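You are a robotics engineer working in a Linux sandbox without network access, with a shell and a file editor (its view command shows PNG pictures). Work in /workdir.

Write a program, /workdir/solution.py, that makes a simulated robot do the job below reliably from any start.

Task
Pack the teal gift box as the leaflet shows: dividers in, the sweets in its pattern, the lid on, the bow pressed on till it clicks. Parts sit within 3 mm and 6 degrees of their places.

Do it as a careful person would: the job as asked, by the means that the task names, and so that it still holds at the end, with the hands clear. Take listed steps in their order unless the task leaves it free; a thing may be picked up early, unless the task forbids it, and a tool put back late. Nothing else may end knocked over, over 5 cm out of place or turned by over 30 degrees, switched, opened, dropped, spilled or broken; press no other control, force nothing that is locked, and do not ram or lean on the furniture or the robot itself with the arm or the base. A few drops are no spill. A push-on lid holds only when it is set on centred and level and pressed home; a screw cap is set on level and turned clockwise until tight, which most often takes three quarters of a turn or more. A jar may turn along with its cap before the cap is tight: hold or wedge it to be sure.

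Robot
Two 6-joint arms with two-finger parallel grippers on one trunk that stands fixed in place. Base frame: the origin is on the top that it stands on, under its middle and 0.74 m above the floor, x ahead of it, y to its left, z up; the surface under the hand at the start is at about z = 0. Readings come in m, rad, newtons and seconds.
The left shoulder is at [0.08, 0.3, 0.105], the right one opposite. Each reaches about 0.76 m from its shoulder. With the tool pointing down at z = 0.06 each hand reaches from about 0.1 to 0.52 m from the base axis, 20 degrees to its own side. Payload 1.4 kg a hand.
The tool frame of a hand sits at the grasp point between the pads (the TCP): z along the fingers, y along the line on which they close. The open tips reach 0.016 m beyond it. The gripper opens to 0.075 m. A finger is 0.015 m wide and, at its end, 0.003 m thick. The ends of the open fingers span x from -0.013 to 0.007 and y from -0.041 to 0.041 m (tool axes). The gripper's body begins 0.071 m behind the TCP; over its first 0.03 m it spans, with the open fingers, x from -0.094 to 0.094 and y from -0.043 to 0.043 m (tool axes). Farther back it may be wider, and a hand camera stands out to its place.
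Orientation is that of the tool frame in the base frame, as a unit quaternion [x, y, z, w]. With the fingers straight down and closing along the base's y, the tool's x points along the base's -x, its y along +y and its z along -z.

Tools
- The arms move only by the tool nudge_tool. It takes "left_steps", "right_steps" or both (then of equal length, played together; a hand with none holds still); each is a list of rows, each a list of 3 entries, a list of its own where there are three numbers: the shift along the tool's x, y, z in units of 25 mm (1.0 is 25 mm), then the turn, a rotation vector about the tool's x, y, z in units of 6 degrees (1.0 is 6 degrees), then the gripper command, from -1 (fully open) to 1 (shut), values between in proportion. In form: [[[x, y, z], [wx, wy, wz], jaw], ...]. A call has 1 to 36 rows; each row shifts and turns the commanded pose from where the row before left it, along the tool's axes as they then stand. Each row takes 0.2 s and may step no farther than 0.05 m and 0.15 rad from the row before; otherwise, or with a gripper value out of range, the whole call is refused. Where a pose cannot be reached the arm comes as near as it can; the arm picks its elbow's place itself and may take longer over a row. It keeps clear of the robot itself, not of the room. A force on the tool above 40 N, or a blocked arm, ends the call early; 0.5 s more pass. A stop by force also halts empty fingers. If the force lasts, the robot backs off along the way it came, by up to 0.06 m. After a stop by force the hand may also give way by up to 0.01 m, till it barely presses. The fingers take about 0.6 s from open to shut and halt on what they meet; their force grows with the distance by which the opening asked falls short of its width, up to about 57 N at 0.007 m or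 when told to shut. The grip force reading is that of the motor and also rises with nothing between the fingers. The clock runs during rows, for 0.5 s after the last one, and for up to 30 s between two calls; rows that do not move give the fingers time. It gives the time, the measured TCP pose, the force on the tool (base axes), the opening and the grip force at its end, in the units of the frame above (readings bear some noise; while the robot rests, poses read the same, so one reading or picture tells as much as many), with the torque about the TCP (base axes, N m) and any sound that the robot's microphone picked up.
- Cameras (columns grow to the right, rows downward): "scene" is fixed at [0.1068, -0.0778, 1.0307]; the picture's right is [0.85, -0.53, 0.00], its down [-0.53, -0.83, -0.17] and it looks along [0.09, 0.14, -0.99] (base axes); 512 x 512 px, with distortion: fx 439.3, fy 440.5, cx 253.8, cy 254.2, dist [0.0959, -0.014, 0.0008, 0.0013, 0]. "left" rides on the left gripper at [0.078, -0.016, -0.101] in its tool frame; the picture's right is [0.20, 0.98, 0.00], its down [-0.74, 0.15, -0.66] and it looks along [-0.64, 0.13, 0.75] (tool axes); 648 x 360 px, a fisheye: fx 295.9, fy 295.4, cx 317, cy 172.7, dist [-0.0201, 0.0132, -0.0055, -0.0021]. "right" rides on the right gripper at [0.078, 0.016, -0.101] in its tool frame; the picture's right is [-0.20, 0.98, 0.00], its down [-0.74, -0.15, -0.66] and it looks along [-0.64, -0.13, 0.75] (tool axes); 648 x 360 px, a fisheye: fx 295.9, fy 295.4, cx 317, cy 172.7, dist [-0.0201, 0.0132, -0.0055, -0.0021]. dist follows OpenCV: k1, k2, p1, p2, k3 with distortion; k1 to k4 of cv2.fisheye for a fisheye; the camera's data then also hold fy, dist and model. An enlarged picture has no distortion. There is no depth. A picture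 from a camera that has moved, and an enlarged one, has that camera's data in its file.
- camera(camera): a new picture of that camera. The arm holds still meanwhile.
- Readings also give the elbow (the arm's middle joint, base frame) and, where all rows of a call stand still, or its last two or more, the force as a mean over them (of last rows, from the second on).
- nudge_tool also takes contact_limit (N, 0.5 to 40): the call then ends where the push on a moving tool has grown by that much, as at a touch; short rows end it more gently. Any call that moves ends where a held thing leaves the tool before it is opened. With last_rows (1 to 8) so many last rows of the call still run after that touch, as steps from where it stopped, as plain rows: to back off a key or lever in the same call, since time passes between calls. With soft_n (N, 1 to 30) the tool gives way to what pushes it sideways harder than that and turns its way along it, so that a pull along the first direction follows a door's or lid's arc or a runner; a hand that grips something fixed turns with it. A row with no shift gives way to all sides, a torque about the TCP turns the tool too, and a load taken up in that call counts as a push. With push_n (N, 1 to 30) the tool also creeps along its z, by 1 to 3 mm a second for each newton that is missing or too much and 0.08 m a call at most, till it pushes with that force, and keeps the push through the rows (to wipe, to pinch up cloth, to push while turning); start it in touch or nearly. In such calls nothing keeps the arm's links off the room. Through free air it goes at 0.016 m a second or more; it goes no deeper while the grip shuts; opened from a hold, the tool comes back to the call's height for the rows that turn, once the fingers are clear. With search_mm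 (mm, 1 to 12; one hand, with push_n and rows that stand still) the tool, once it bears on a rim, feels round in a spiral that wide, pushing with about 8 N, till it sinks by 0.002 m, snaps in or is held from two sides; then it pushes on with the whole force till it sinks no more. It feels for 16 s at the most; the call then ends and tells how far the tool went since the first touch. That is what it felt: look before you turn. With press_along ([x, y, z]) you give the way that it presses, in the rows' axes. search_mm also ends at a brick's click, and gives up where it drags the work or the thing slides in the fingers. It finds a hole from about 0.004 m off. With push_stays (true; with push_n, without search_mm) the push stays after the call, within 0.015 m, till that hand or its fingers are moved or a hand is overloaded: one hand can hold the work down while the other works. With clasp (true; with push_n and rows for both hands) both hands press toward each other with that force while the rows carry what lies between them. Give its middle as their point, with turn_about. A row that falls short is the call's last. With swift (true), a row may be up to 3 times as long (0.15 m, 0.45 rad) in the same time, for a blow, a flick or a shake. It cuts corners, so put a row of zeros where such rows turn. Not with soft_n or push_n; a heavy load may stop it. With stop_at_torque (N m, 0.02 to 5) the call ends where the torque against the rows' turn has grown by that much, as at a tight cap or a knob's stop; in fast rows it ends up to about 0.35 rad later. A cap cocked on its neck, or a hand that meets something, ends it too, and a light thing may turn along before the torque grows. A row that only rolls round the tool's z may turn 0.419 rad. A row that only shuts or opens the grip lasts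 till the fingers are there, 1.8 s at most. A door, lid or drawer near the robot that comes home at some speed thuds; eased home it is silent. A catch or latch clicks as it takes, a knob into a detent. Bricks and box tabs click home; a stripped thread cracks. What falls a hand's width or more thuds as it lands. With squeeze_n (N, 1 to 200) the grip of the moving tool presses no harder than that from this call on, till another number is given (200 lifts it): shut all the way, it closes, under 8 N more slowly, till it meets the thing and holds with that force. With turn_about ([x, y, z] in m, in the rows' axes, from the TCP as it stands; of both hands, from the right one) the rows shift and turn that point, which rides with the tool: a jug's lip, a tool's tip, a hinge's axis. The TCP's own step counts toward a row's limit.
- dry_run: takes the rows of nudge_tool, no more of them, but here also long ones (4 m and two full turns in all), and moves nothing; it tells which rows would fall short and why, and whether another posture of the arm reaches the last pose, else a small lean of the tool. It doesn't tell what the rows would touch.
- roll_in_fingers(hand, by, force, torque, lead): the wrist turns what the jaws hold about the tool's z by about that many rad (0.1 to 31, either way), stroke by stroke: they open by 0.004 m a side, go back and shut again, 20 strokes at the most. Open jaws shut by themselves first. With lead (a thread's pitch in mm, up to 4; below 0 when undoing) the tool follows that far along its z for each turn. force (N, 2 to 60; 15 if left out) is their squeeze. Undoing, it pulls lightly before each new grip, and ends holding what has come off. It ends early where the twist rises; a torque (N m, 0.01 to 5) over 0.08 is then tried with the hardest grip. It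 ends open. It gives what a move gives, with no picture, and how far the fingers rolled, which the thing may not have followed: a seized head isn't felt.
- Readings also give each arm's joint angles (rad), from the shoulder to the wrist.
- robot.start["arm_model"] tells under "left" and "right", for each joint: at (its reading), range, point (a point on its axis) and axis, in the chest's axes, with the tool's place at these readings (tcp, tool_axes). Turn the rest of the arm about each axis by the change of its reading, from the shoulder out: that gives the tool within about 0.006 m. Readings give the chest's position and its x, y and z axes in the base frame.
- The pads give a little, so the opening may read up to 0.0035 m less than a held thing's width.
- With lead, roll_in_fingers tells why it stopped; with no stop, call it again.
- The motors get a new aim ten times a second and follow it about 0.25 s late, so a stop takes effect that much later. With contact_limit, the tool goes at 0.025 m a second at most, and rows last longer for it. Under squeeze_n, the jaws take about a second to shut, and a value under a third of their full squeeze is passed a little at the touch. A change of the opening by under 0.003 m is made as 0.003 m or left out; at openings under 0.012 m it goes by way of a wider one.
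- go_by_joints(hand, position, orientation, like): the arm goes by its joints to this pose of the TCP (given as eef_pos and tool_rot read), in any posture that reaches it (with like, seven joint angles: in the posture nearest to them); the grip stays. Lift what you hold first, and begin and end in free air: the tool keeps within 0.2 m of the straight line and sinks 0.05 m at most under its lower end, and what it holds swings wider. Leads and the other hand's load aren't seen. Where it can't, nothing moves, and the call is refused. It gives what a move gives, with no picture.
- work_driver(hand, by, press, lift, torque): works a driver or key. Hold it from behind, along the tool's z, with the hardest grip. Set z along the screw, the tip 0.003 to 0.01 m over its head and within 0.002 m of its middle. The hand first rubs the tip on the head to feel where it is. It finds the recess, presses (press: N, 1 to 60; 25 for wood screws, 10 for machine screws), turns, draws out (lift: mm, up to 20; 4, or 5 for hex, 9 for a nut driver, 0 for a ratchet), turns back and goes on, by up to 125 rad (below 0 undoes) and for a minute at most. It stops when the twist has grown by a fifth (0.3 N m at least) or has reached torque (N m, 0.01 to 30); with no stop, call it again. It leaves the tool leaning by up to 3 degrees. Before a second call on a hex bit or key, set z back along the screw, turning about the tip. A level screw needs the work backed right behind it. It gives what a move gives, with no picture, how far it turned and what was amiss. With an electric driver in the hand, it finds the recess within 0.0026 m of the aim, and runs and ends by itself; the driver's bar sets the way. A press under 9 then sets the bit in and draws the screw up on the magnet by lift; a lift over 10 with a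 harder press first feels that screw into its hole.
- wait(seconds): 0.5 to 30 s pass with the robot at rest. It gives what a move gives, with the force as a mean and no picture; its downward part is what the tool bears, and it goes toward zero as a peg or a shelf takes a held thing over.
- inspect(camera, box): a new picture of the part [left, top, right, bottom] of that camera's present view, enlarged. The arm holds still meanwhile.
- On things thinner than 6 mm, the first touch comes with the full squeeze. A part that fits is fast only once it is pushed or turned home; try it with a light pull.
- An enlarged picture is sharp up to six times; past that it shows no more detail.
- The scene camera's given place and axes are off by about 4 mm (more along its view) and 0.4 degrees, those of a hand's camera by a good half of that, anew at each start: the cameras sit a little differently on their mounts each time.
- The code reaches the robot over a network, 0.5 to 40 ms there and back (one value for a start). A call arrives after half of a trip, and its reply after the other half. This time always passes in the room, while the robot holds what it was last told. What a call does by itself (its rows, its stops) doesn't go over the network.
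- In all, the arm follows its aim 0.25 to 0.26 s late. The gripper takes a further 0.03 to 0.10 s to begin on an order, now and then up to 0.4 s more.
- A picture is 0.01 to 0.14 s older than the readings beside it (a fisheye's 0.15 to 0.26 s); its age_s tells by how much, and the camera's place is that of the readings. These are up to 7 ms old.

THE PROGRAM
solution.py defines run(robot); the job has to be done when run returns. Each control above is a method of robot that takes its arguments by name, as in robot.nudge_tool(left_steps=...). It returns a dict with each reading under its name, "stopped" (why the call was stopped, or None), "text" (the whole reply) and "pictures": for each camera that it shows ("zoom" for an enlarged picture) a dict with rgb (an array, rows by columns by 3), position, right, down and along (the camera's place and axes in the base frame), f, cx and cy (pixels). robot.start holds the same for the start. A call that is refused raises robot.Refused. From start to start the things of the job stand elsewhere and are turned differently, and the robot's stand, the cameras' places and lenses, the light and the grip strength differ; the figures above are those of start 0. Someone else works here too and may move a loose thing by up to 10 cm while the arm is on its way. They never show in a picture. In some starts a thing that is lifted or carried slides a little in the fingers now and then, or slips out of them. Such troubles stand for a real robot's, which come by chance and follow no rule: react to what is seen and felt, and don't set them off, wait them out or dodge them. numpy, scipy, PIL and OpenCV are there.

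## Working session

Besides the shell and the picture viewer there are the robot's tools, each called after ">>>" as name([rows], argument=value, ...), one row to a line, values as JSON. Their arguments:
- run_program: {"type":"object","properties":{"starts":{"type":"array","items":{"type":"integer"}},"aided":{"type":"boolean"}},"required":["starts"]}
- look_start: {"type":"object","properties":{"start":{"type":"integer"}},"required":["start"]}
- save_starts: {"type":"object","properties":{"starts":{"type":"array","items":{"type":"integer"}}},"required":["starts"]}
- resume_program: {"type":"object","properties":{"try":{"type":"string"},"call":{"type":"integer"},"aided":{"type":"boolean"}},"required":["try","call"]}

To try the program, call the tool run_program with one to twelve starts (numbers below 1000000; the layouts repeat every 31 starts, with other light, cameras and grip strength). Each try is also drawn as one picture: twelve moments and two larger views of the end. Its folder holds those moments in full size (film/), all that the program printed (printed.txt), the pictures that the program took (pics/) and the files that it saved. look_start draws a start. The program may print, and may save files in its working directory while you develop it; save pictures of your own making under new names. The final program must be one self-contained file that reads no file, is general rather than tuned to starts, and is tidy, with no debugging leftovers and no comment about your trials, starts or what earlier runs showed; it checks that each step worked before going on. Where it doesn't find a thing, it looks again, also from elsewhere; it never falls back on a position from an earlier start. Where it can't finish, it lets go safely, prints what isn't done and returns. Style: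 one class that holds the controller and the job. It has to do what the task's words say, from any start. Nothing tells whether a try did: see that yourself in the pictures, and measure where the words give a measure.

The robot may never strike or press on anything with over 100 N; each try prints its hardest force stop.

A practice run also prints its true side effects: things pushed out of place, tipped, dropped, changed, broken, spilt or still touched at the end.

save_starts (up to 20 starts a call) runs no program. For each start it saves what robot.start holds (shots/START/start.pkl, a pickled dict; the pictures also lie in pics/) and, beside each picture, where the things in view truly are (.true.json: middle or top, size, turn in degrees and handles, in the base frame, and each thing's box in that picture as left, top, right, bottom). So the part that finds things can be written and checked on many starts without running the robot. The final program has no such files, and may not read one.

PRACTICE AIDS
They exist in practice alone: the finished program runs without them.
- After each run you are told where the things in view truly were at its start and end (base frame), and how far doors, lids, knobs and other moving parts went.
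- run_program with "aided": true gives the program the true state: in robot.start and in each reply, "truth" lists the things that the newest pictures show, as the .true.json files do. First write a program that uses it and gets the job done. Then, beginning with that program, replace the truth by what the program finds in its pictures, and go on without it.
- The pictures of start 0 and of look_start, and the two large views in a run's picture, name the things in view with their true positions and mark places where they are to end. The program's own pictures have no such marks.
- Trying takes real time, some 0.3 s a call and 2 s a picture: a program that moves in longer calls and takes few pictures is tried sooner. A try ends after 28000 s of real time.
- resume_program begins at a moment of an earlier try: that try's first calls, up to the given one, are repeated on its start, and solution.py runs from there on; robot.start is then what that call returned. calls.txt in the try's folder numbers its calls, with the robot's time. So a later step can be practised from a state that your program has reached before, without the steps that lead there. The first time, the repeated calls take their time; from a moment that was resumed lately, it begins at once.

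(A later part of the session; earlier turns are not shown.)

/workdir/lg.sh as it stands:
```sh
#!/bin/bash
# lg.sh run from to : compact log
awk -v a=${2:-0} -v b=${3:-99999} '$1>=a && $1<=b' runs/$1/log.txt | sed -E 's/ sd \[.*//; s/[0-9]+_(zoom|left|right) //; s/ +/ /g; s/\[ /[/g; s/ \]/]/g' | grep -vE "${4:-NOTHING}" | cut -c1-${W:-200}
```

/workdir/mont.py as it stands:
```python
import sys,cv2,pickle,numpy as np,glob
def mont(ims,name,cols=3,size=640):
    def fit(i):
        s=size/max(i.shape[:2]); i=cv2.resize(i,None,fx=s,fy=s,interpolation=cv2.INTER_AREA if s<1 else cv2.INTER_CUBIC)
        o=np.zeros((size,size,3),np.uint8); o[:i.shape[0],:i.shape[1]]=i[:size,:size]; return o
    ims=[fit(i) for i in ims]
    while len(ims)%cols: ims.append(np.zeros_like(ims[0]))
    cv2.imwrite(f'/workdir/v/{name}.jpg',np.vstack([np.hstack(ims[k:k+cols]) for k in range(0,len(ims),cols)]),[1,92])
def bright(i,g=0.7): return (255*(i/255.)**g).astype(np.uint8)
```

```bash
cd /workdir && cat > sm.sh <<'E'
#!/bin/bash
# one line per plan
W=170 ./lg.sh $1 ${2:-0} ${3:-99999} ' search| fit | settle| flavour ok=True' | sed -E 's/ part=.*//; s/ t[0-9]+ / /; s/kind=//; s/hand=//; s/ grasp=.*source=(\[[^]]*\]).*/ \1/; s/ F=\[.*//; s/held held=/H/; s/down miss=/D/; s/grip opening=/G/; s/ F=([0-9.]+) held=.*/,\1/; s/check miss=/C/; s/ opening=/ o/; s/failed fetched=/FAIL /; s/cost=//' | awk '/ plan /{$2="";printf "\n%s",$0;next}{$1="";printf "|%s",$0}' | sed 's/| /|/g; s/  / /g' | cut -c1-${WW:-230}; echo
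E
chmod +x sm.sh; ./sm.sh 020_start41 | tail -28
```

```text
35 long left 0.282 [238.8 479.9 8.]|D[-0.2 0.2 0.7]|G2.0,50.3|H[-34.3 -0. 22.2] [0.1 179.4 0.7] o2.0|D[-0.4 -0.2 -0.2]|C[0.3 -0.2 0.7] tilt=0.543 est [0.3 -23.7 5.7] true [0.2 -23. 14.]
61 long left 0.41 [207.3 464.4 8.]|D[-0.3 -0.3 -0.8]|G2.0,50.3|H[35.3 -0.1 23.9] [0.1 179.4 0.1] o2.0|D[0.4 1.4 -1.3]|C[-1.1 -0.8 -0.1] tilt=0.612 est [-1.1 22.7 4.9] true [-0.2 23. 14.]
89 short left 0.371 [301.5 510.3 8.]|D[-1.6 -1.7 -2.8]|G2.0,50.4|H[38.2 0. 25.7] [-0.1 179.1 0.4] o2.0|D[-0.2 0.1 -0.5]|C[1.8 -0.6 -0.4] tilt=0.525 est [0.6 1.8 4.6] true [0.1 -1. 14.]
116 short left 0.198 [332.6 525.8 8.]|D[-0.8 -1.3 -2.4]|G2.0,49.7|H[-8.1 0.1 27.3] [0. 179.5 0.6] o2.0|D[-0.5 0.1 -0.5]|C[0.2 -0.4 -0.1] tilt=0.088 est [-46.6 0.2 4.9] true [-47. -0.5 14.]
145 short left 0.343 [270.1 495.1 8.]|D[-0.4 -2.3 -0.9]|G2.0,50.1|H[39. 0. 24.3] [-0.1 179.4 0.5] o2.0|D[-0.2 -0.1 -0.8]|C[0.8 -0.2 0.] tilt=0.168 est [47.2 0.8 5.] true [47.1 -0.5 14.]
176 chocolate left 0.047 [187. 2. 4.]|D[0.5 0.7 -0.3]|G26.5,5.8|H[1. 0.2 28.8] [-0.2 177.7 0.2] o26.5|D[0.5 0.2 -0.5]|C[-0.4 0.2 -0.2] tilt=0.021 est [-70.9 47.2 4.8] true [-70.6 47.4 20.]
204 chocolate left 1.463 [176. -57.5 4.]|D[-0.5 0.5 -2.2]|G26.2,5.7|H[-4.4 0.5 31.3] [-0. 159.4 1.4] o26.2|D[0.4 -0.1 -0.6]|C[-1.6 -0. -0.2] tilt=0.028 est [68.9 47. 4.8] true [68.7 46.7 20.]
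230 chocolate left 0.522 [154.5 -176. 4.]|D[0.5 1.2 -2.5]|G26.5,6.1|H[6.1 0.1 30.1] [-0.1 -164.9 0.1] o26.5|D[-1.1 0.5 -0.7]|C[0.6 -1.4 0.1] tilt=0.031 est [-69.9 -48.4 5.1] true [-70.6 -46.8 20.]
253 chocolate left 0.283 [165.5 -116.5 4.]|D[-0.3 -0.1 -2.8]|G26.2,5.8|H[3.1 0.3 31.1] [-0. -173.5 1.] o26.2|D[-0.1 0.1 -0.5]|C[-0. -0.7 0.1] tilt=0.03 est [70.5 -47.7 5.1] true [70.5 -46.4 20.]
288 coconut left 0.547 [234.5 -67.5 4.]|D[-0.2 1.6 -3.]|G26.9,5.8|H[1.7 0.1 30.8] [-1. 178.4 0.2] o26.9|D[-1.6 0.1 -0.7]|C[-0.5 -1.8 0.3] tilt=0.034 est [-24. 45.2 5.3] true [-24.4 44.8 20.]
316 coconut right 0.537 [214. -186.5 4.]|D[-0.2 0. -0.5]|G26.9,6.2|H[3.9 -0.1 29.4] [0.7 -166. -1.7] o26.9|D[-0.2 0.4 -2.4]|C[-0.4 -0.6 0.1] tilt=0.032 est [-70.9 -0.6 5.1] true [-72.1 0.2 20.]
357 coconut left 0.045 [245.3 -8.8 4.]|D[-1.1 1. -2.3]|G27.2,2.2|H[0.8 0. 31.1] [0.4 178.1 -0.2] o27.2|D[-0.5 -0.3 -0.6]|C[0.3 -0.5 0.2] tilt=0.037 est [70.8 -0.5 5.2] true [71.1 0.7 20.]
387 coconut left 0.331 [224.6 -127.2 4.]|D[0. -1.6 0.6]|G26.9,6.3|H[2.2 0.1 28.3] [0.3 -173. 0.5] o26.5|D[-1. 0.1 -1.1]|C[-0.3 -1.9 0.] tilt=0.033 est [23.2 -48.9 5.] true [23.5 -47.8 20.]
418 pink left 1.282 [305.5 -19. 4.]|D[-0. 0.1 -4.6]|G26.9,6.1|H[-2. 0.1 31.3] [-0.3 170.4 0.2] o26.9|D[0.2 -1.2 0.1]|C[0.8 0.5 0.1] tilt=0.037 est [24.3 47.5 5.1] true [24.5 48.3 20.]
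448 pink right 0.718 [273.2 -197.8 4.]|D[1.5 0.9 0.1]|G25.5,5.5|H[-3.2 0.1 31.7] [1.7 -158.3 -0.2] o25.5|D[0.6 -0.4 -0.8]|C[2.3 -0.9 0.1] tilt=0.033 est [-21.2 -0.9 5.1] true [24.5 48.3 20.]|FAIL ('right', 0)
518 pink left 0.796 [284.5 -137. 4.]|D[-0.4 1.1 -4.5]|G26.2,5.4|stopped why=None text=["left hand out of reach, approached as far as the arm can: row 16 (row 16: the arm would meet the robot's body; short by 0.001 m and 0.07|stopp
571 pink right 5.74 [284. -139.5 4.]|D[-1.4 0.3 0.1]|G31.3,5.3|stopped why=stopped in row 16 (right hand): the held thing left the tool; the commanded pose is now the measured one text=['stopped in row 16 (right hand): the|FAIL ('
630 pink left 17.99 [204.5 207.5 4.]|D[-1.2 1. -5.3]|G26.2,5.7|H[9.4 0.2 34.4] [-0.2 -154.5 -0.3] o26.2|D[-0.9 0. -0.5]|C[-0.1 -2.4 0.1] tilt=0.038 est [-23.6 -2.4 5.1] true [24.6 47.4 20.]|FAIL ('left', 0)
664 pink left 18.871 [208. 211. 4.]|D[1.2 -1.1 -0.9]|G26.2,5.9|H[5.3 0.2 29.2] [-0. -159.3 0.3] o26.2|D[-0.1 -0. -2.]|C[-0.2 -0.4 0.1] tilt=0.034 est [-23.7 -0.4 5.1] true [24.5 48.3 20.]
695 pink left 0.341 [294.5 -78. 4.]|D[0. 0.2 -1.5]|G26.2,6.7|H[3. 0. 29.7] [-0.4 -171.3 0.3] o26.2|D[-0.3 -0.8 -0.9]|C[1.4 -0.6 0.2] tilt=0.044 est [24.9 -0.6 5.2] true [24. 0.3 20.]
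722 pink left 0.533 [290.1 -132.3 4.]|D[1.6 0.7 -4.7]|G30.9,4.2|H[11.4 0.4 16.8] [3.8 178.3 -0.5] o30.9|D[-0.2 -0.2 -16.4]|C[2.2 3.3 0.1] tilt=0.046 est [-21.3 -43.7 5.1] true [24. 0.3 20.]|FAIL ('left', 0)
759 pink left 0.022 [249. 213. 4.]|FAIL None
771 pink right 3.346 [248.5 212.5 4.]|D[-0.4 -0.6 -5.1]|G29.2,6.1|FAIL ('right', 0)
801 pink left 10.032 [249.5 209. 4.]|D[-1.1 0.5 -2.9]|G32.3,5.7|H[-5.2 3.7 45.1] [-8. -178.1 -8.5] o32.3|D[-1.7 0.9 -1.4]|C[4.5 -9.4 0.2] tilt=0.054 est [-19. -56.4 5.2] true [24. 0.3 20.]|FAIL ('left', 0)
843 pink left 10.027 [262.8 215.3 4.]|FAIL None
```

```bash
cd /workdir && grep -E "^([0-9]|[12][0-9]|3[0-6]) " runs/020_start31/log.txt | grep -v dark | sed -E 's/[0-9]+_(zoom|left|right) //; s/ +/ /g' | cut -c1-140; W=330 ./lg.sh 020_start41 518 540 | cut -c1-260 | grep -v search
```

```text
0 t0 search name=box looks=0 found=[]
10 t10 search name=box looks=1 found=[[146.0, 69.0]]
11 t10 fit teal share 0.99 n 278 d [ 2.6 -0.9 -7.7] [ 1.1 -1. 0.4] sd [13. 12.9 7.9]
16 t29 fit teal share 0.76 n 202 d [ 28.4 -42.8 0.2] [-3.1 -3.6 -3.3] sd [13.6 14.7 9.8]
19 t36 fit teal share 0.17 n 56 d [ 7.5 -1.7 1.8] [ 0.1 -0.9 -0.2] sd [4.8 2.1 2.3]
19 t36 fit teal share 0.93 n 281 d [32.8 -0.2 7.8] [ 4.7 -1.5 0.4] sd [7.7 6.4 2.3]
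23 t48 fit teal share 0.97 n 381 d [-4.9 0.5 1.7] [-0.8 0.3 0.1] sd [2.4 2.4 1.8]
29 t73 fit teal share 0.50 n 157 d [ -0.9 -21. 15.9] [-2.2 3. -1.5] sd [12.7 12.5 7.1]
29 t73 fit teal share 0.98 n 306 d [ 3.2 -40.6 0.6] [ 2.3 1.6 -0. ] sd [14. 13.9 7.1]
32 t80 fit teal share 0.89 n 253 d [-0.5 -0.6 0.2] [ 0.6 -0.3 -0.2] sd [2.5 2. 1.8]
36 t91 fit teal share 0.98 n 356 d [-3.8 -1.3 -1.2] [0.3 0.4 0.1] sd [2.4 2.6 1.8]
36 t91 search name=long looks=1 found=[[192.0, 345.0], [225.0, 358.0]]
36 t91 plan kind=long hand=left cost=0.605 grasp=[72. 0. 22.8] [ 0. 180. 0.] source=[191.7 344.8 8. ] [ 0. 0. -68.8] index=0
518 t912 plan kind=pink hand=left cost=0.796 grasp=[-7.2 0. 28.1] [0. 153. 0.] source=[284.5 -137. 4.] [0. 0. -60.] index=0
522 t935 fit rough share 0.89 n 97 d [-1.3 -2.5 1.4] [-0.1 -0.6 0.]
522 t935 flavour ok=True rgb=[106.8 44.1 49. 105.]
524 t940 fit rough share 0.91 n 90 d [0.5 -0.3 -0.] [-0. -0.2 0.1]
524 t940 flavour ok=True rgb=[105.1 42.5 47.5 101.]
524 t940 settle miss=[-0.7 -1. 0.4 0.1 0. -0.3] error=1.311
525 t942 down miss=[-0.4 1.1 -4.5] part=[281.7 -136.9 4.1] [-0. -0. -60.] F=[-1.6, 3.0, -1.9]
526 t945 grip opening=26.2 F=5.4 held=[2.8 0. 2.5] [0. 0.4 0.]
530 t955 fit teal share 0.97 n 338 d [-0.5 -0.1 -0.1] [-0.1 -0.5 -0.]
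531 t955 fit rough share 0.51 n 35 d [0.4 0. -0.2] [-0.2 -1.5 -0.]
531 t955 flavour ok=True rgb=[107.6 43.4 46.7 118.]
534 t958 fit teal share 0.98 n 472 d [-0.2 -0.1 0.1] [-0. -0. -0.]
535 t958 fit rough share 0.57 n 40 d [0.5 0. 0.1] [-0.1 -2.7 0.]
535 t958 flavour ok=True rgb=[94.7 37.8 41.2 103.]
535 t958 settle miss=[-0.8 0.4 -3.2 2.5 -0.7 -0.1] error=1.57
538 t962 fit teal share 0.97 n 460 d [0.4 -0.3 -0.] [0. 0. 0.1]
539 t962 fit rough share 0.52 n 34 d [0.5 0. 0.2] [-0.1 -2.1 -0.]
539 t962 flavour ok=True rgb=[97.1 38.5 41.4 105.]
539 t962 settle miss=[-0.8 1.5 -3.1 1.9 -0.4 0.] error=2.321
```

```bash
cd /workdir; ls; wc -l src/*.py dev.py off.py; cat build.py ed.py
```

```text
Ts.pkl
a1.txt
a2.txt
bowfit.pkl
boxfits.pkl
build.py
bx0.py
dev.py
e1.py
e10.py
e2.py
e3.py
e4.py
e5.py
e6.py
e7.py
e8.py
e9.py
ed.py
ex2.py
exlib.py
kin.py
lay.py
lg.sh
m1.py
mont.py
off.py
pics
runs
shots
sm.sh
solution.py
src
src_old
start0
t.py
t1.py
t10.py
t11.py
t12.py
t12b.py
t13.py
t14.py
t15.py
t16.py
t17.py
t18.py
t19.py
t2.py
t20.py
t21.py
t22.py
t23.py
t24.py
t25.py
t26.py
t3.py
t4.py
t5.py
t6.py
t7.py
t8.py
t9.py
v
  220 src/a_geom.py
  179 src/b_fit.py
   60 src/c_kin.py
   78 src/d_parts.py
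  171 src/e_find.py
  357 src/f_robot.py
  424 src/g_job.py
   47 dev.py
   48 off.py
 1584 total
import sys,glob
src=''.join(open(f).read() for f in sorted(glob.glob('/workdir/src/*.py')))
if sys.argv[1:]==['final']:
    src=''.join(l for l in src.splitlines(True) if '#dev' not in l)
else:
    src+=open('/workdir/dev.py').read()+''.join(open(f).read() for f in sys.argv[1:])
compile(src,'solution.py','exec');open('/workdir/solution.py','w').write(src);print(len(src.splitlines()),'lines')
def sub(f,*pairs):
    f='/workdir/src/'+f if '/' not in f else f
    s=open(f).read()
    for a,b in zip(pairs[::2],pairs[1::2]):
        assert s.count(a)==1,(f,a,s.count(a));s=s.replace(a,b)
    open(f,'w').write(s)
def between(f,a,b,new):
    f='/workdir/src/'+f;s=open(f).read();i=s.index(a);j=s.index(b,i+1) if b else len(s);open(f,'w').write(s[:i]+new+s[j:])
```

```bash
cd /workdir; cat src/a_geom.py src/b_fit.py
```

```text
"""Packs the gift box: dividers, sweets, lid and bow, guided by the hand cameras."""
import itertools
from types import SimpleNamespace

import cv2
import numpy as np
from scipy import ndimage, optimize
from scipy.spatial import ConvexHull
from scipy.spatial.transform import Rotation

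MM = 0.001
DEG = np.pi / 180
UP = np.array([0.0, 0.0, 1.0])


# ---------------------------------------------------------------- poses

def pose(position=(0, 0, 0), turn=(0, 0, 0)):
    """A 4x4 pose from a position and a rotation vector or matrix."""
    T = np.eye(4)
    turn = np.array(turn, float)
    T[:3, :3] = turn if turn.ndim == 2 else cv2.Rodrigues(turn)[0]
    T[:3, 3] = position
    return T


def inv(T):
    return pose(-T[:3, :3].T @ T[:3, 3], T[:3, :3].T)


def apply(T, points):
    return np.asarray(points) @ T[:3, :3].T + T[:3, 3]


def rotvec(R):
    return Rotation.from_matrix(R[:3, :3]).as_rotvec()


def gap(A, B):
    """Shift and turn that lead from pose B to pose A, in their common frame."""
    return np.r_[A[:3, 3] - B[:3, 3], rotvec(A[:3, :3] @ B[:3, :3].T)]


def moved(T, step):
    """The pose T shifted and turned about its own origin, along the outer frame's axes."""
    step = np.r_[step, np.zeros(6 - len(step))]
    return pose(T[:3, 3] + step[:3], pose(turn=step[3:])[:3, :3] @ T[:3, :3])


def raised(T, height):
    return moved(T, UP * height)


def flat(x, y, yaw=0.0, z=0.0):
    return pose((x, y, z), UP * yaw)


def yaw_of(T):
    return np.arctan2(T[1, 0], T[0, 0])


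def wrap(angle, period=2 * np.pi):
    return (angle + period / 2) % period - period / 2


def norm(v):
    return np.linalg.norm(v, axis=-1)


def unit(v):
    return v / np.maximum(norm(v), 1e-12)[..., None]


# ---------------------------------------------------------------- cameras

def given_pose(picture):
    axes = np.column_stack([picture["right"], picture["down"], picture["along"]])
    return pose(picture["position"], Rotation.from_matrix(axes).as_matrix())


def lens_radius(picture, angle):
    """Distance from the picture's centre, in focal lengths, of a ray at this angle to the axis."""
    if picture.get("model") == "fisheye":
        k, a = picture["dist"], angle ** 2
        return angle * (1 + a * (k[0] + a * (k[1] + a * (k[2] + a * k[3]))))
    return np.tan(angle)


def radial_warp(picture, xy):
    if picture.get("model") != "radial":
        return xy
    k1, k2, p1, p2, k3 = picture["dist"]
    x, y = xy[..., 0], xy[..., 1]
    r = np.minimum(x * x + y * y, 1.5)
    gain = 1 + r * (k1 + r * (k2 + r * k3))
    return np.stack([x * gain + 2 * p1 * x * y + p2 * (r + 2 * x * x),
                     y * gain + 2 * p2 * x * y + p1 * (r + 2 * y * y)], -1)


def project(picture, points):
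    """Pixels of points given in the camera's frame."""
    points = np.asarray(points, float)
    angle = np.minimum(np.arctan2(norm(points[..., :2]), points[..., 2]), 1.4)
    xy = radial_warp(picture, unit(points[..., :2]) * lens_radius(picture, angle)[..., None])
    return xy * (picture["f"], picture.get("fy", picture["f"])) + (picture["cx"], picture["cy"])


def rays(picture, pixels):
    """Unit rays, in the camera's frame, through these pixels."""
    seen = np.asarray(pixels, float) - (picture["cx"], picture["cy"])
    seen = xy = seen / (picture["f"], picture.get("fy", picture["f"]))
    for _ in range(6 if picture.get("model") == "radial" else 0):
        xy = xy + seen - radial_warp(picture, xy)
    radius = norm(xy)
    angle = np.arctan(radius)
    for _ in range(5 if picture.get("model") == "fisheye" else 0):
        angle = np.minimum(angle + radius - lens_radius(picture, angle), 1.4)
    return np.concatenate([unit(xy) * np.sin(angle)[..., None], np.cos(angle)[..., None]], -1)


def in_view(picture, pixels, margin=0):
    height, width = picture["rgb"].shape[:2]
    u, v = pixels[..., 0], pixels[..., 1]
    inside = (u >= margin) & (v >= margin) & (u <= width - 1 - margin) & (v <= height - 1 - margin)
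    if picture.get("model") == "fisheye":
        inside &= np.hypot(u - picture["cx"], v - picture["cy"]) < 0.48 * width - margin
    return inside


def on_plane(picture, camera, pixels, height):
    """Where the rays through these pixels meet a level plane."""
    way = rays(picture, pixels) @ camera[:3, :3].T
    return camera[:3, 3] + way * ((height - camera[2, 3]) / np.minimum(way[..., 2], -1e-3))[..., None]


def sample(image, pixels):
    flat_pixels = np.asarray(pixels, np.float32).reshape(-1, 2)
    count = len(flat_pixels)
    grid = np.zeros((count // 1000 + 1, 1000, 2), np.float32)
    grid.reshape(-1, 2)[:count] = flat_pixels
    values = cv2.remap(image, grid, None, cv2.INTER_LINEAR, borderMode=cv2.BORDER_REPLICATE)
    return values.reshape((-1,) + image.shape[2:])[:count].reshape(pixels.shape[:-1] + image.shape[2:])


# ---------------------------------------------------------------- solids

def solid(corners):
    """The convex hull of these corners: its planes, its edges and the two planes at each edge."""
    corners = np.array(corners, float)
    hull = ConvexHull(corners)
    edges, sides = [], []
    for face, neighbours in enumerate(hull.neighbors):
        for k, other in enumerate(neighbours):
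            if other > face and hull.equations[face, :3] @ hull.equations[other, :3] < 0.99999:
                edges.append(corners[np.delete(hull.simplices[face], k)])
                sides.append(hull.equations[[face, other]])
    planes = hull.equations[np.unique(hull.equations.round(6), axis=0, return_index=True)[1]]
    return {"corners": corners[hull.vertices], "planes": planes,
            "edges": np.array(edges), "sides": np.array(sides)}


def placed(T, solids):
    back = inv(T)
    return [{"corners": apply(T, s["corners"]), "planes": s["planes"] @ back,
             "edges": apply(T, s["edges"]), "sides": s["sides"] @ back} for s in solids]


def first_hit(solids, origin, ways):
    """How far each ray goes till it meets one of the solids (infinite where it meets none)."""
    best = np.full(len(ways), np.inf)
    for s in solids:
        slope = ways @ s["planes"][:, :3].T
        reach = -(s["planes"] @ np.r_[origin, 1]) / np.where(np.abs(slope) < 1e-12, 1e-12, slope)
        enter = np.where(slope < 0, reach, -np.inf).max(1)
        leave = np.where(slope < 0, np.inf, reach).min(1)
        best = np.where((enter < leave) & (enter > 0), np.minimum(best, enter), best)
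    return best


def shadow(picture, blockers):
    """A mask of the pixels that these solids, given in the camera's frame, hide or come close to."""
    height, width = picture["rgb"].shape[:2]
    pixels = np.stack(np.meshgrid(np.arange(2, width, 4), np.arange(2, height, 4)), -1)
    hidden = np.isfinite(first_hit(blockers, np.zeros(3), rays(picture, pixels).reshape(-1, 3)))
    hidden = ndimage.binary_dilation(hidden.reshape(pixels.shape[:2]))
    return cv2.resize(hidden.astype(np.uint8), (width, height), interpolation=cv2.INTER_NEAREST)


def outline(picture, T, solids, blockers=(), spacing=4.0, clear=3.0):
    """Visible outline of solids at pose T in the camera's frame; blockers are in that frame too.

    Returns points in the solids' frame and the outward normals in the picture.
    """
    eye = inv(T)[:3, 3]
    edges = []
    for s in solids:
        facing = s["sides"] @ np.r_[eye, 1] > 0
        edges.append(s["edges"][facing[:, 0] != facing[:, 1]])
    edges = np.concatenate(edges)
    length = norm(np.diff(project(picture, apply(T, edges)), axis=1)[:, 0])
    counts = np.clip(np.round(length / spacing), 1, 400).astype(int)
    index = np.repeat(np.arange(len(edges)), counts)
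    share = (np.arange(len(index)) - np.repeat(np.cumsum(counts) - counts, counts) + 0.5) / counts[index]
    way = edges[index, 1] - edges[index, 0]
    points = edges[index, 0] + way * share[:, None]
    pixels = project(picture, apply(T, points))
    keep = in_view(picture, pixels, 4)
    points, pixels, way = points[keep], pixels[keep], way[keep]
    normals = unit(project(picture, apply(T, points + 1e-4 * unit(way))) - pixels)[:, ::-1] * (1, -1)

    def covered(offset):
        return np.isfinite(first_hit(solids, eye, rays(picture, pixels + offset * normals) @ T[:3, :3]))

    ahead, behind = covered(0.15), covered(-0.15)
    normals[ahead] *= -1
    keep = (ahead != behind) & ~covered(clear)
    depth = norm(points - eye)
    for offset in (-clear, 0, clear):
        keep &= first_hit(blockers, np.zeros(3), rays(picture, pixels + offset * normals)) > depth
    return points[keep], normals[keep]


# ---------------------------------------------------------------- fitting outlines

def tint(picture, name):
    """A map that is above zero where the picture has this colour."""
    maps = picture.setdefault("maps", {})
    if name not in maps:
        rgb = picture["rgb"].astype(np.float32)
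        red, green, blue = np.moveaxis(cv2.GaussianBlur(rgb, (0, 0), 0.7), 2, 0)
        if name == "rgb":
            maps[name] = rgb
        elif name == "teal":
            maps[name] = (0.6 * green + 0.4 * blue - red) / (green + red + 12) - 0.13
        elif name == "veiled teal":
            teal = tint(picture, "teal")
            maps[name] = 2 * (teal - np.median(teal[(teal < -0.05) & (green >= np.median(green))]) - 0.06)
        elif name == "gold":
            maps[name] = np.minimum((green - blue) / (green + blue + 20) - 0.27,
                                    (green - 0.62 * red) / (red + 12))
        elif name == "red":
            maps[name] = (red - np.maximum(green, blue)) / (red + green + 12) - 0.36
        elif name == "trim":
            maps[name] = 0.5 * np.log((red + 10) * (green + 10) / (blue + 10) ** 2)
        elif name == "dark":
            maps[name] = -np.log(red + green + 10)
        elif name == "rough":
            shade = np.log(red + green + blue + 60)
            grain = np.abs(shade - cv2.GaussianBlur(shade, (0, 0), 1.5))
            maps[name] = 0.25 * np.log(cv2.GaussianBlur(grain, (0, 0), 1.5) + 0.006)
    return maps[name]


def find_edges(picture, colour, pixels, normals, reach):
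    """Per point, the offset along its normal at which the colour ends (nan where it does not)."""
    if colour in ("rough", "trim"):
        return (find_borders if colour == "rough" else find_lines)(picture, pixels, normals, reach)
    steps = np.arange(-reach - 2, reach + 2.1, 0.5)
    spots = pixels[:, None] + normals[:, None] * steps[:, None]
    along = normals[:, ::-1] * (1, -1)
    profile = sample(tint(picture, colour), spots)
    drop = profile[:, :-7] - profile[:, 7:]
    middle = steps[3:-4] + 0.25
    if colour == "dark":
        ends = (drop > 0.2) & (drop >= 0.6 * drop.max(1, keepdims=True))
    else:
        ends = (drop > 0.08) & (profile[:, :-7] > -0.07) & (profile[:, 7:] < -0.04)
    ends &= drop >= ndimage.maximum_filter1d(np.where(ends, drop, 0), 5, axis=1)
    offset = middle[np.where(ends, np.abs(middle), 1e6).argmin(1)]
    window = np.arange(-2.5, 2.6, 0.5)
    for _ in range(2):
        spots = pixels[:, None] + normals[:, None] * (offset[:, None] + window)[..., None]
        rgb = sum(sample(tint(picture, "rgb"), spots + k * along[:, None]) for k in (-1, 0, 1))
        inside, outside = rgb[:, :2].mean(1), rgb[:, -2:].mean(1)
        contrast = inside - outside
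        if colour != "dark":
            grey = unit(outside + 1)
            contrast = contrast - 0.8 * grey * (contrast * grey).sum(1, keepdims=True)
        share = ((rgb - outside[:, None]) * contrast[:, None]).sum(2)
        share /= np.maximum(((inside - outside) * contrast).sum(1), 1)[:, None]
        offset = offset + np.clip(0.5 * np.clip(share, -0.1, 1.1).sum(1) - 2.75, -1.5, 1.5)
    good = ends.any(1) & in_view(picture, pixels + normals * offset[:, None], 3)
    return np.where(good, offset, np.nan)


def find_borders(picture, pixels, normals, reach):
    """Like find_edges for a thing of any colour: the nearest sharp step with a smooth outside."""
    steps = np.arange(-reach - 1.5, reach + 8.1, 0.5)
    spots = pixels[:, None] + normals[:, None] * steps[:, None]
    along = normals[:, None, ::-1] * (1, -1)
    shade = np.log(sum(sample(tint(picture, "rgb"), spots + k * along) for k in (-1, 0, 1)) + 60)
    slope = norm(shade[:, 4:] - shade[:, :-4])
    peak = slope[:, 1:-13]
    outside = np.max([slope[:, 7 + k:slope.shape[1] - 7 + k] for k in range(8)], axis=0)
    ends = (peak > 0.07) & (peak >= slope[:, :-14]) & (peak > slope[:, 2:-12]) & (outside < 0.4 * peak)
    bend = np.minimum(slope[:, :-14] - 2 * peak + slope[:, 2:-12], -1e-6)
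    middle = steps[3:-15] + np.where(ends, 0.25 * (slope[:, :-14] - slope[:, 2:-12]) / bend, 0)
    best = np.where(ends, np.abs(middle), 1e6).argmin(1)
    return np.where(ends.any(1), middle[np.arange(len(best)), best], np.nan)


def find_lines(picture, pixels, normals, reach):
    """Like find_edges for the middle of the nearest thin line that is yellower than both its sides."""
    steps = np.arange(-reach - 4.5, reach + 4.6, 0.5)
    spots = pixels[:, None] + normals[:, None] * steps[:, None]
    along = normals[:, None, ::-1] * (1, -1)
    profile = np.mean([sample(tint(picture, "trim"), spots + k * along) for k in range(-4, 5, 2)], axis=0)
    profile = ndimage.gaussian_filter1d(profile, 1.2, axis=1)
    peak, before, after = profile[:, 9:-9], profile[:, 8:-10], profile[:, 10:-8]
    sides = np.maximum(*(np.minimum(profile[:, k:k - 18], profile[:, k + 2:k - 16]) for k in (1, 15)))
    lines = (peak - sides > 0.012) & (peak >= before) & (peak > after)
    middle = steps[9:-9] + np.where(lines, 0.25 * (before - after) / np.minimum(before - 2 * peak + after, -1e-9), 0)
    best = np.where(lines, np.abs(middle), 1e6).argmin(1)
    return np.where(lines.any(1), middle[np.arange(len(best)), best], np.nan)


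def spread(shift, turn):
    """Covariance of a pose from its deviations in mm and degrees (one or three of each)."""
    return np.diag(np.r_[np.ones(3) * shift * MM, np.ones(3) * turn * DEG] ** 2)


def step_of(T):
    return np.r_[T[:3, 3], rotvec(T)]


def stepped(T, step):
    return T @ pose(step[:3], step[3:])


def pixel_slopes(picture, T, points, normals):
    """How far each point moves along its normal for each small step of the pose T."""
    base = project(picture, apply(T, points))
    moves = [project(picture, apply(stepped(T, 1e-5 * e), points)) - base for e in np.eye(6)]
    return np.stack([(m * normals).sum(1) for m in moves], 1) / 1e-5


def fit_outline(pictures, solids, colour, guess, covariance, blockers=()):
    """Pose of solids in the frame of a camera, from the edges of their colour in its pictures.

    Distances are in pixels of the first picture, which is the widest.
    """
    T = search_outline(pictures[0], solids, colour, guess, covariance, blockers)[1]
    prior = np.linalg.inv(covariance)
    information, share, count = np.zeros((6, 6)), 0.0, 0
    grain = 2.5 if colour == "rough" else 1.0
    for reach in grain * np.array([8, 5, 3, 2]):
        found, expected = [], 0
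        for picture in pictures:
            zoom = picture["f"] / pictures[0]["f"]
            points, normals = outline(picture, T, solids, blockers, 4.0 * zoom ** 0.5)
            if len(points) < 3:
                continue
            pixels = project(picture, apply(T, points))
            offset = find_edges(picture, colour, pixels, normals, reach * zoom)
            good = np.isfinite(offset)
            expected += len(points)
            aims = pixels[good] + normals[good] * offset[good, None]
            found.append((picture, points[good], normals[good], aims, zoom ** 0.5))
        if sum(len(f[1]) for f in found) < 6:
            return {"pose": guess, "share": 0.0, "count": 0, "information": np.zeros((6, 6))}
        for scale in np.array([0.6, 0.4, 0.25, 0.2]) * reach:
            slopes = np.concatenate([pixel_slopes(p, T, x, n) / z for p, x, n, _, z in found])
            miss = np.concatenate([((a - project(p, apply(T, x))) * n).sum(1) / z for p, x, n, a, z in found])
            weight = 1 / (1 + (miss / scale) ** 2) ** 2 / (0.6 + 0.5 * scale) ** 2
            information = slopes.T @ (slopes * weight[:, None])
            pull = slopes.T @ (weight * miss) - prior @ step_of(inv(guess) @ T)
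            T = stepped(T, np.linalg.solve(information + prior, pull))
        count = int((np.abs(miss) < grain).sum())
        share = count / expected
    return {"pose": T, "share": share, "count": count, "information": information}


def search_outline(picture, solids, colour, guess, covariance, blockers=(), tries=3000):
    """The score and pose, among those that the covariance allows, whose outline suits the picture best."""
    random = np.random.default_rng(1)
    shade, inward = tint(picture, colour), 1.5
    if colour == "trim":
        shade, inward = 4 * shade, 0
    elif colour not in ("dark", "rough"):
        shade = np.clip(shade, -0.1, 0.1) * 2
    root, centre, T, score = np.linalg.cholesky(covariance), np.zeros(6), guess, np.zeros(1)
    for width, blur in ((1.0, 2.0), (0.5, 1.5), (0.25, 1.0), (0.1, 0.7)):
        points, normals = outline(picture, T, solids, blockers, 6.0)
        if len(points) < 6:
            break
        keep = random.permutation(len(points))[:120]
        points, normals = points[keep], normals[keep]
        base = project(picture, apply(T, points))
        slopes = np.stack([project(picture, apply(stepped(T, 1e-5 * e), points)) - base for e in np.eye(6)])
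        draws = random.normal(size=(tries, 6)) * width * random.uniform(0.3, 1.3, (tries, 1))
        draws[0] = 0
        pixels = base + np.tensordot(draws @ root.T, slopes / 1e-5, 1)
        soft = cv2.GaussianBlur(shade, (0, 0), blur)
        drop = sample(soft, pixels - inward * blur * normals) - sample(soft, pixels + (1.5 if inward else 4) * blur * normals)
        score = (np.clip(drop, -0.1, 0.3) * in_view(picture, pixels)).mean(1)
        score -= 0.001 * ((draws + centre) ** 2).sum(1)
        centre = centre + draws[np.argmax(score)]
        T = stepped(guess, root @ centre)
    return score.max(), T
```

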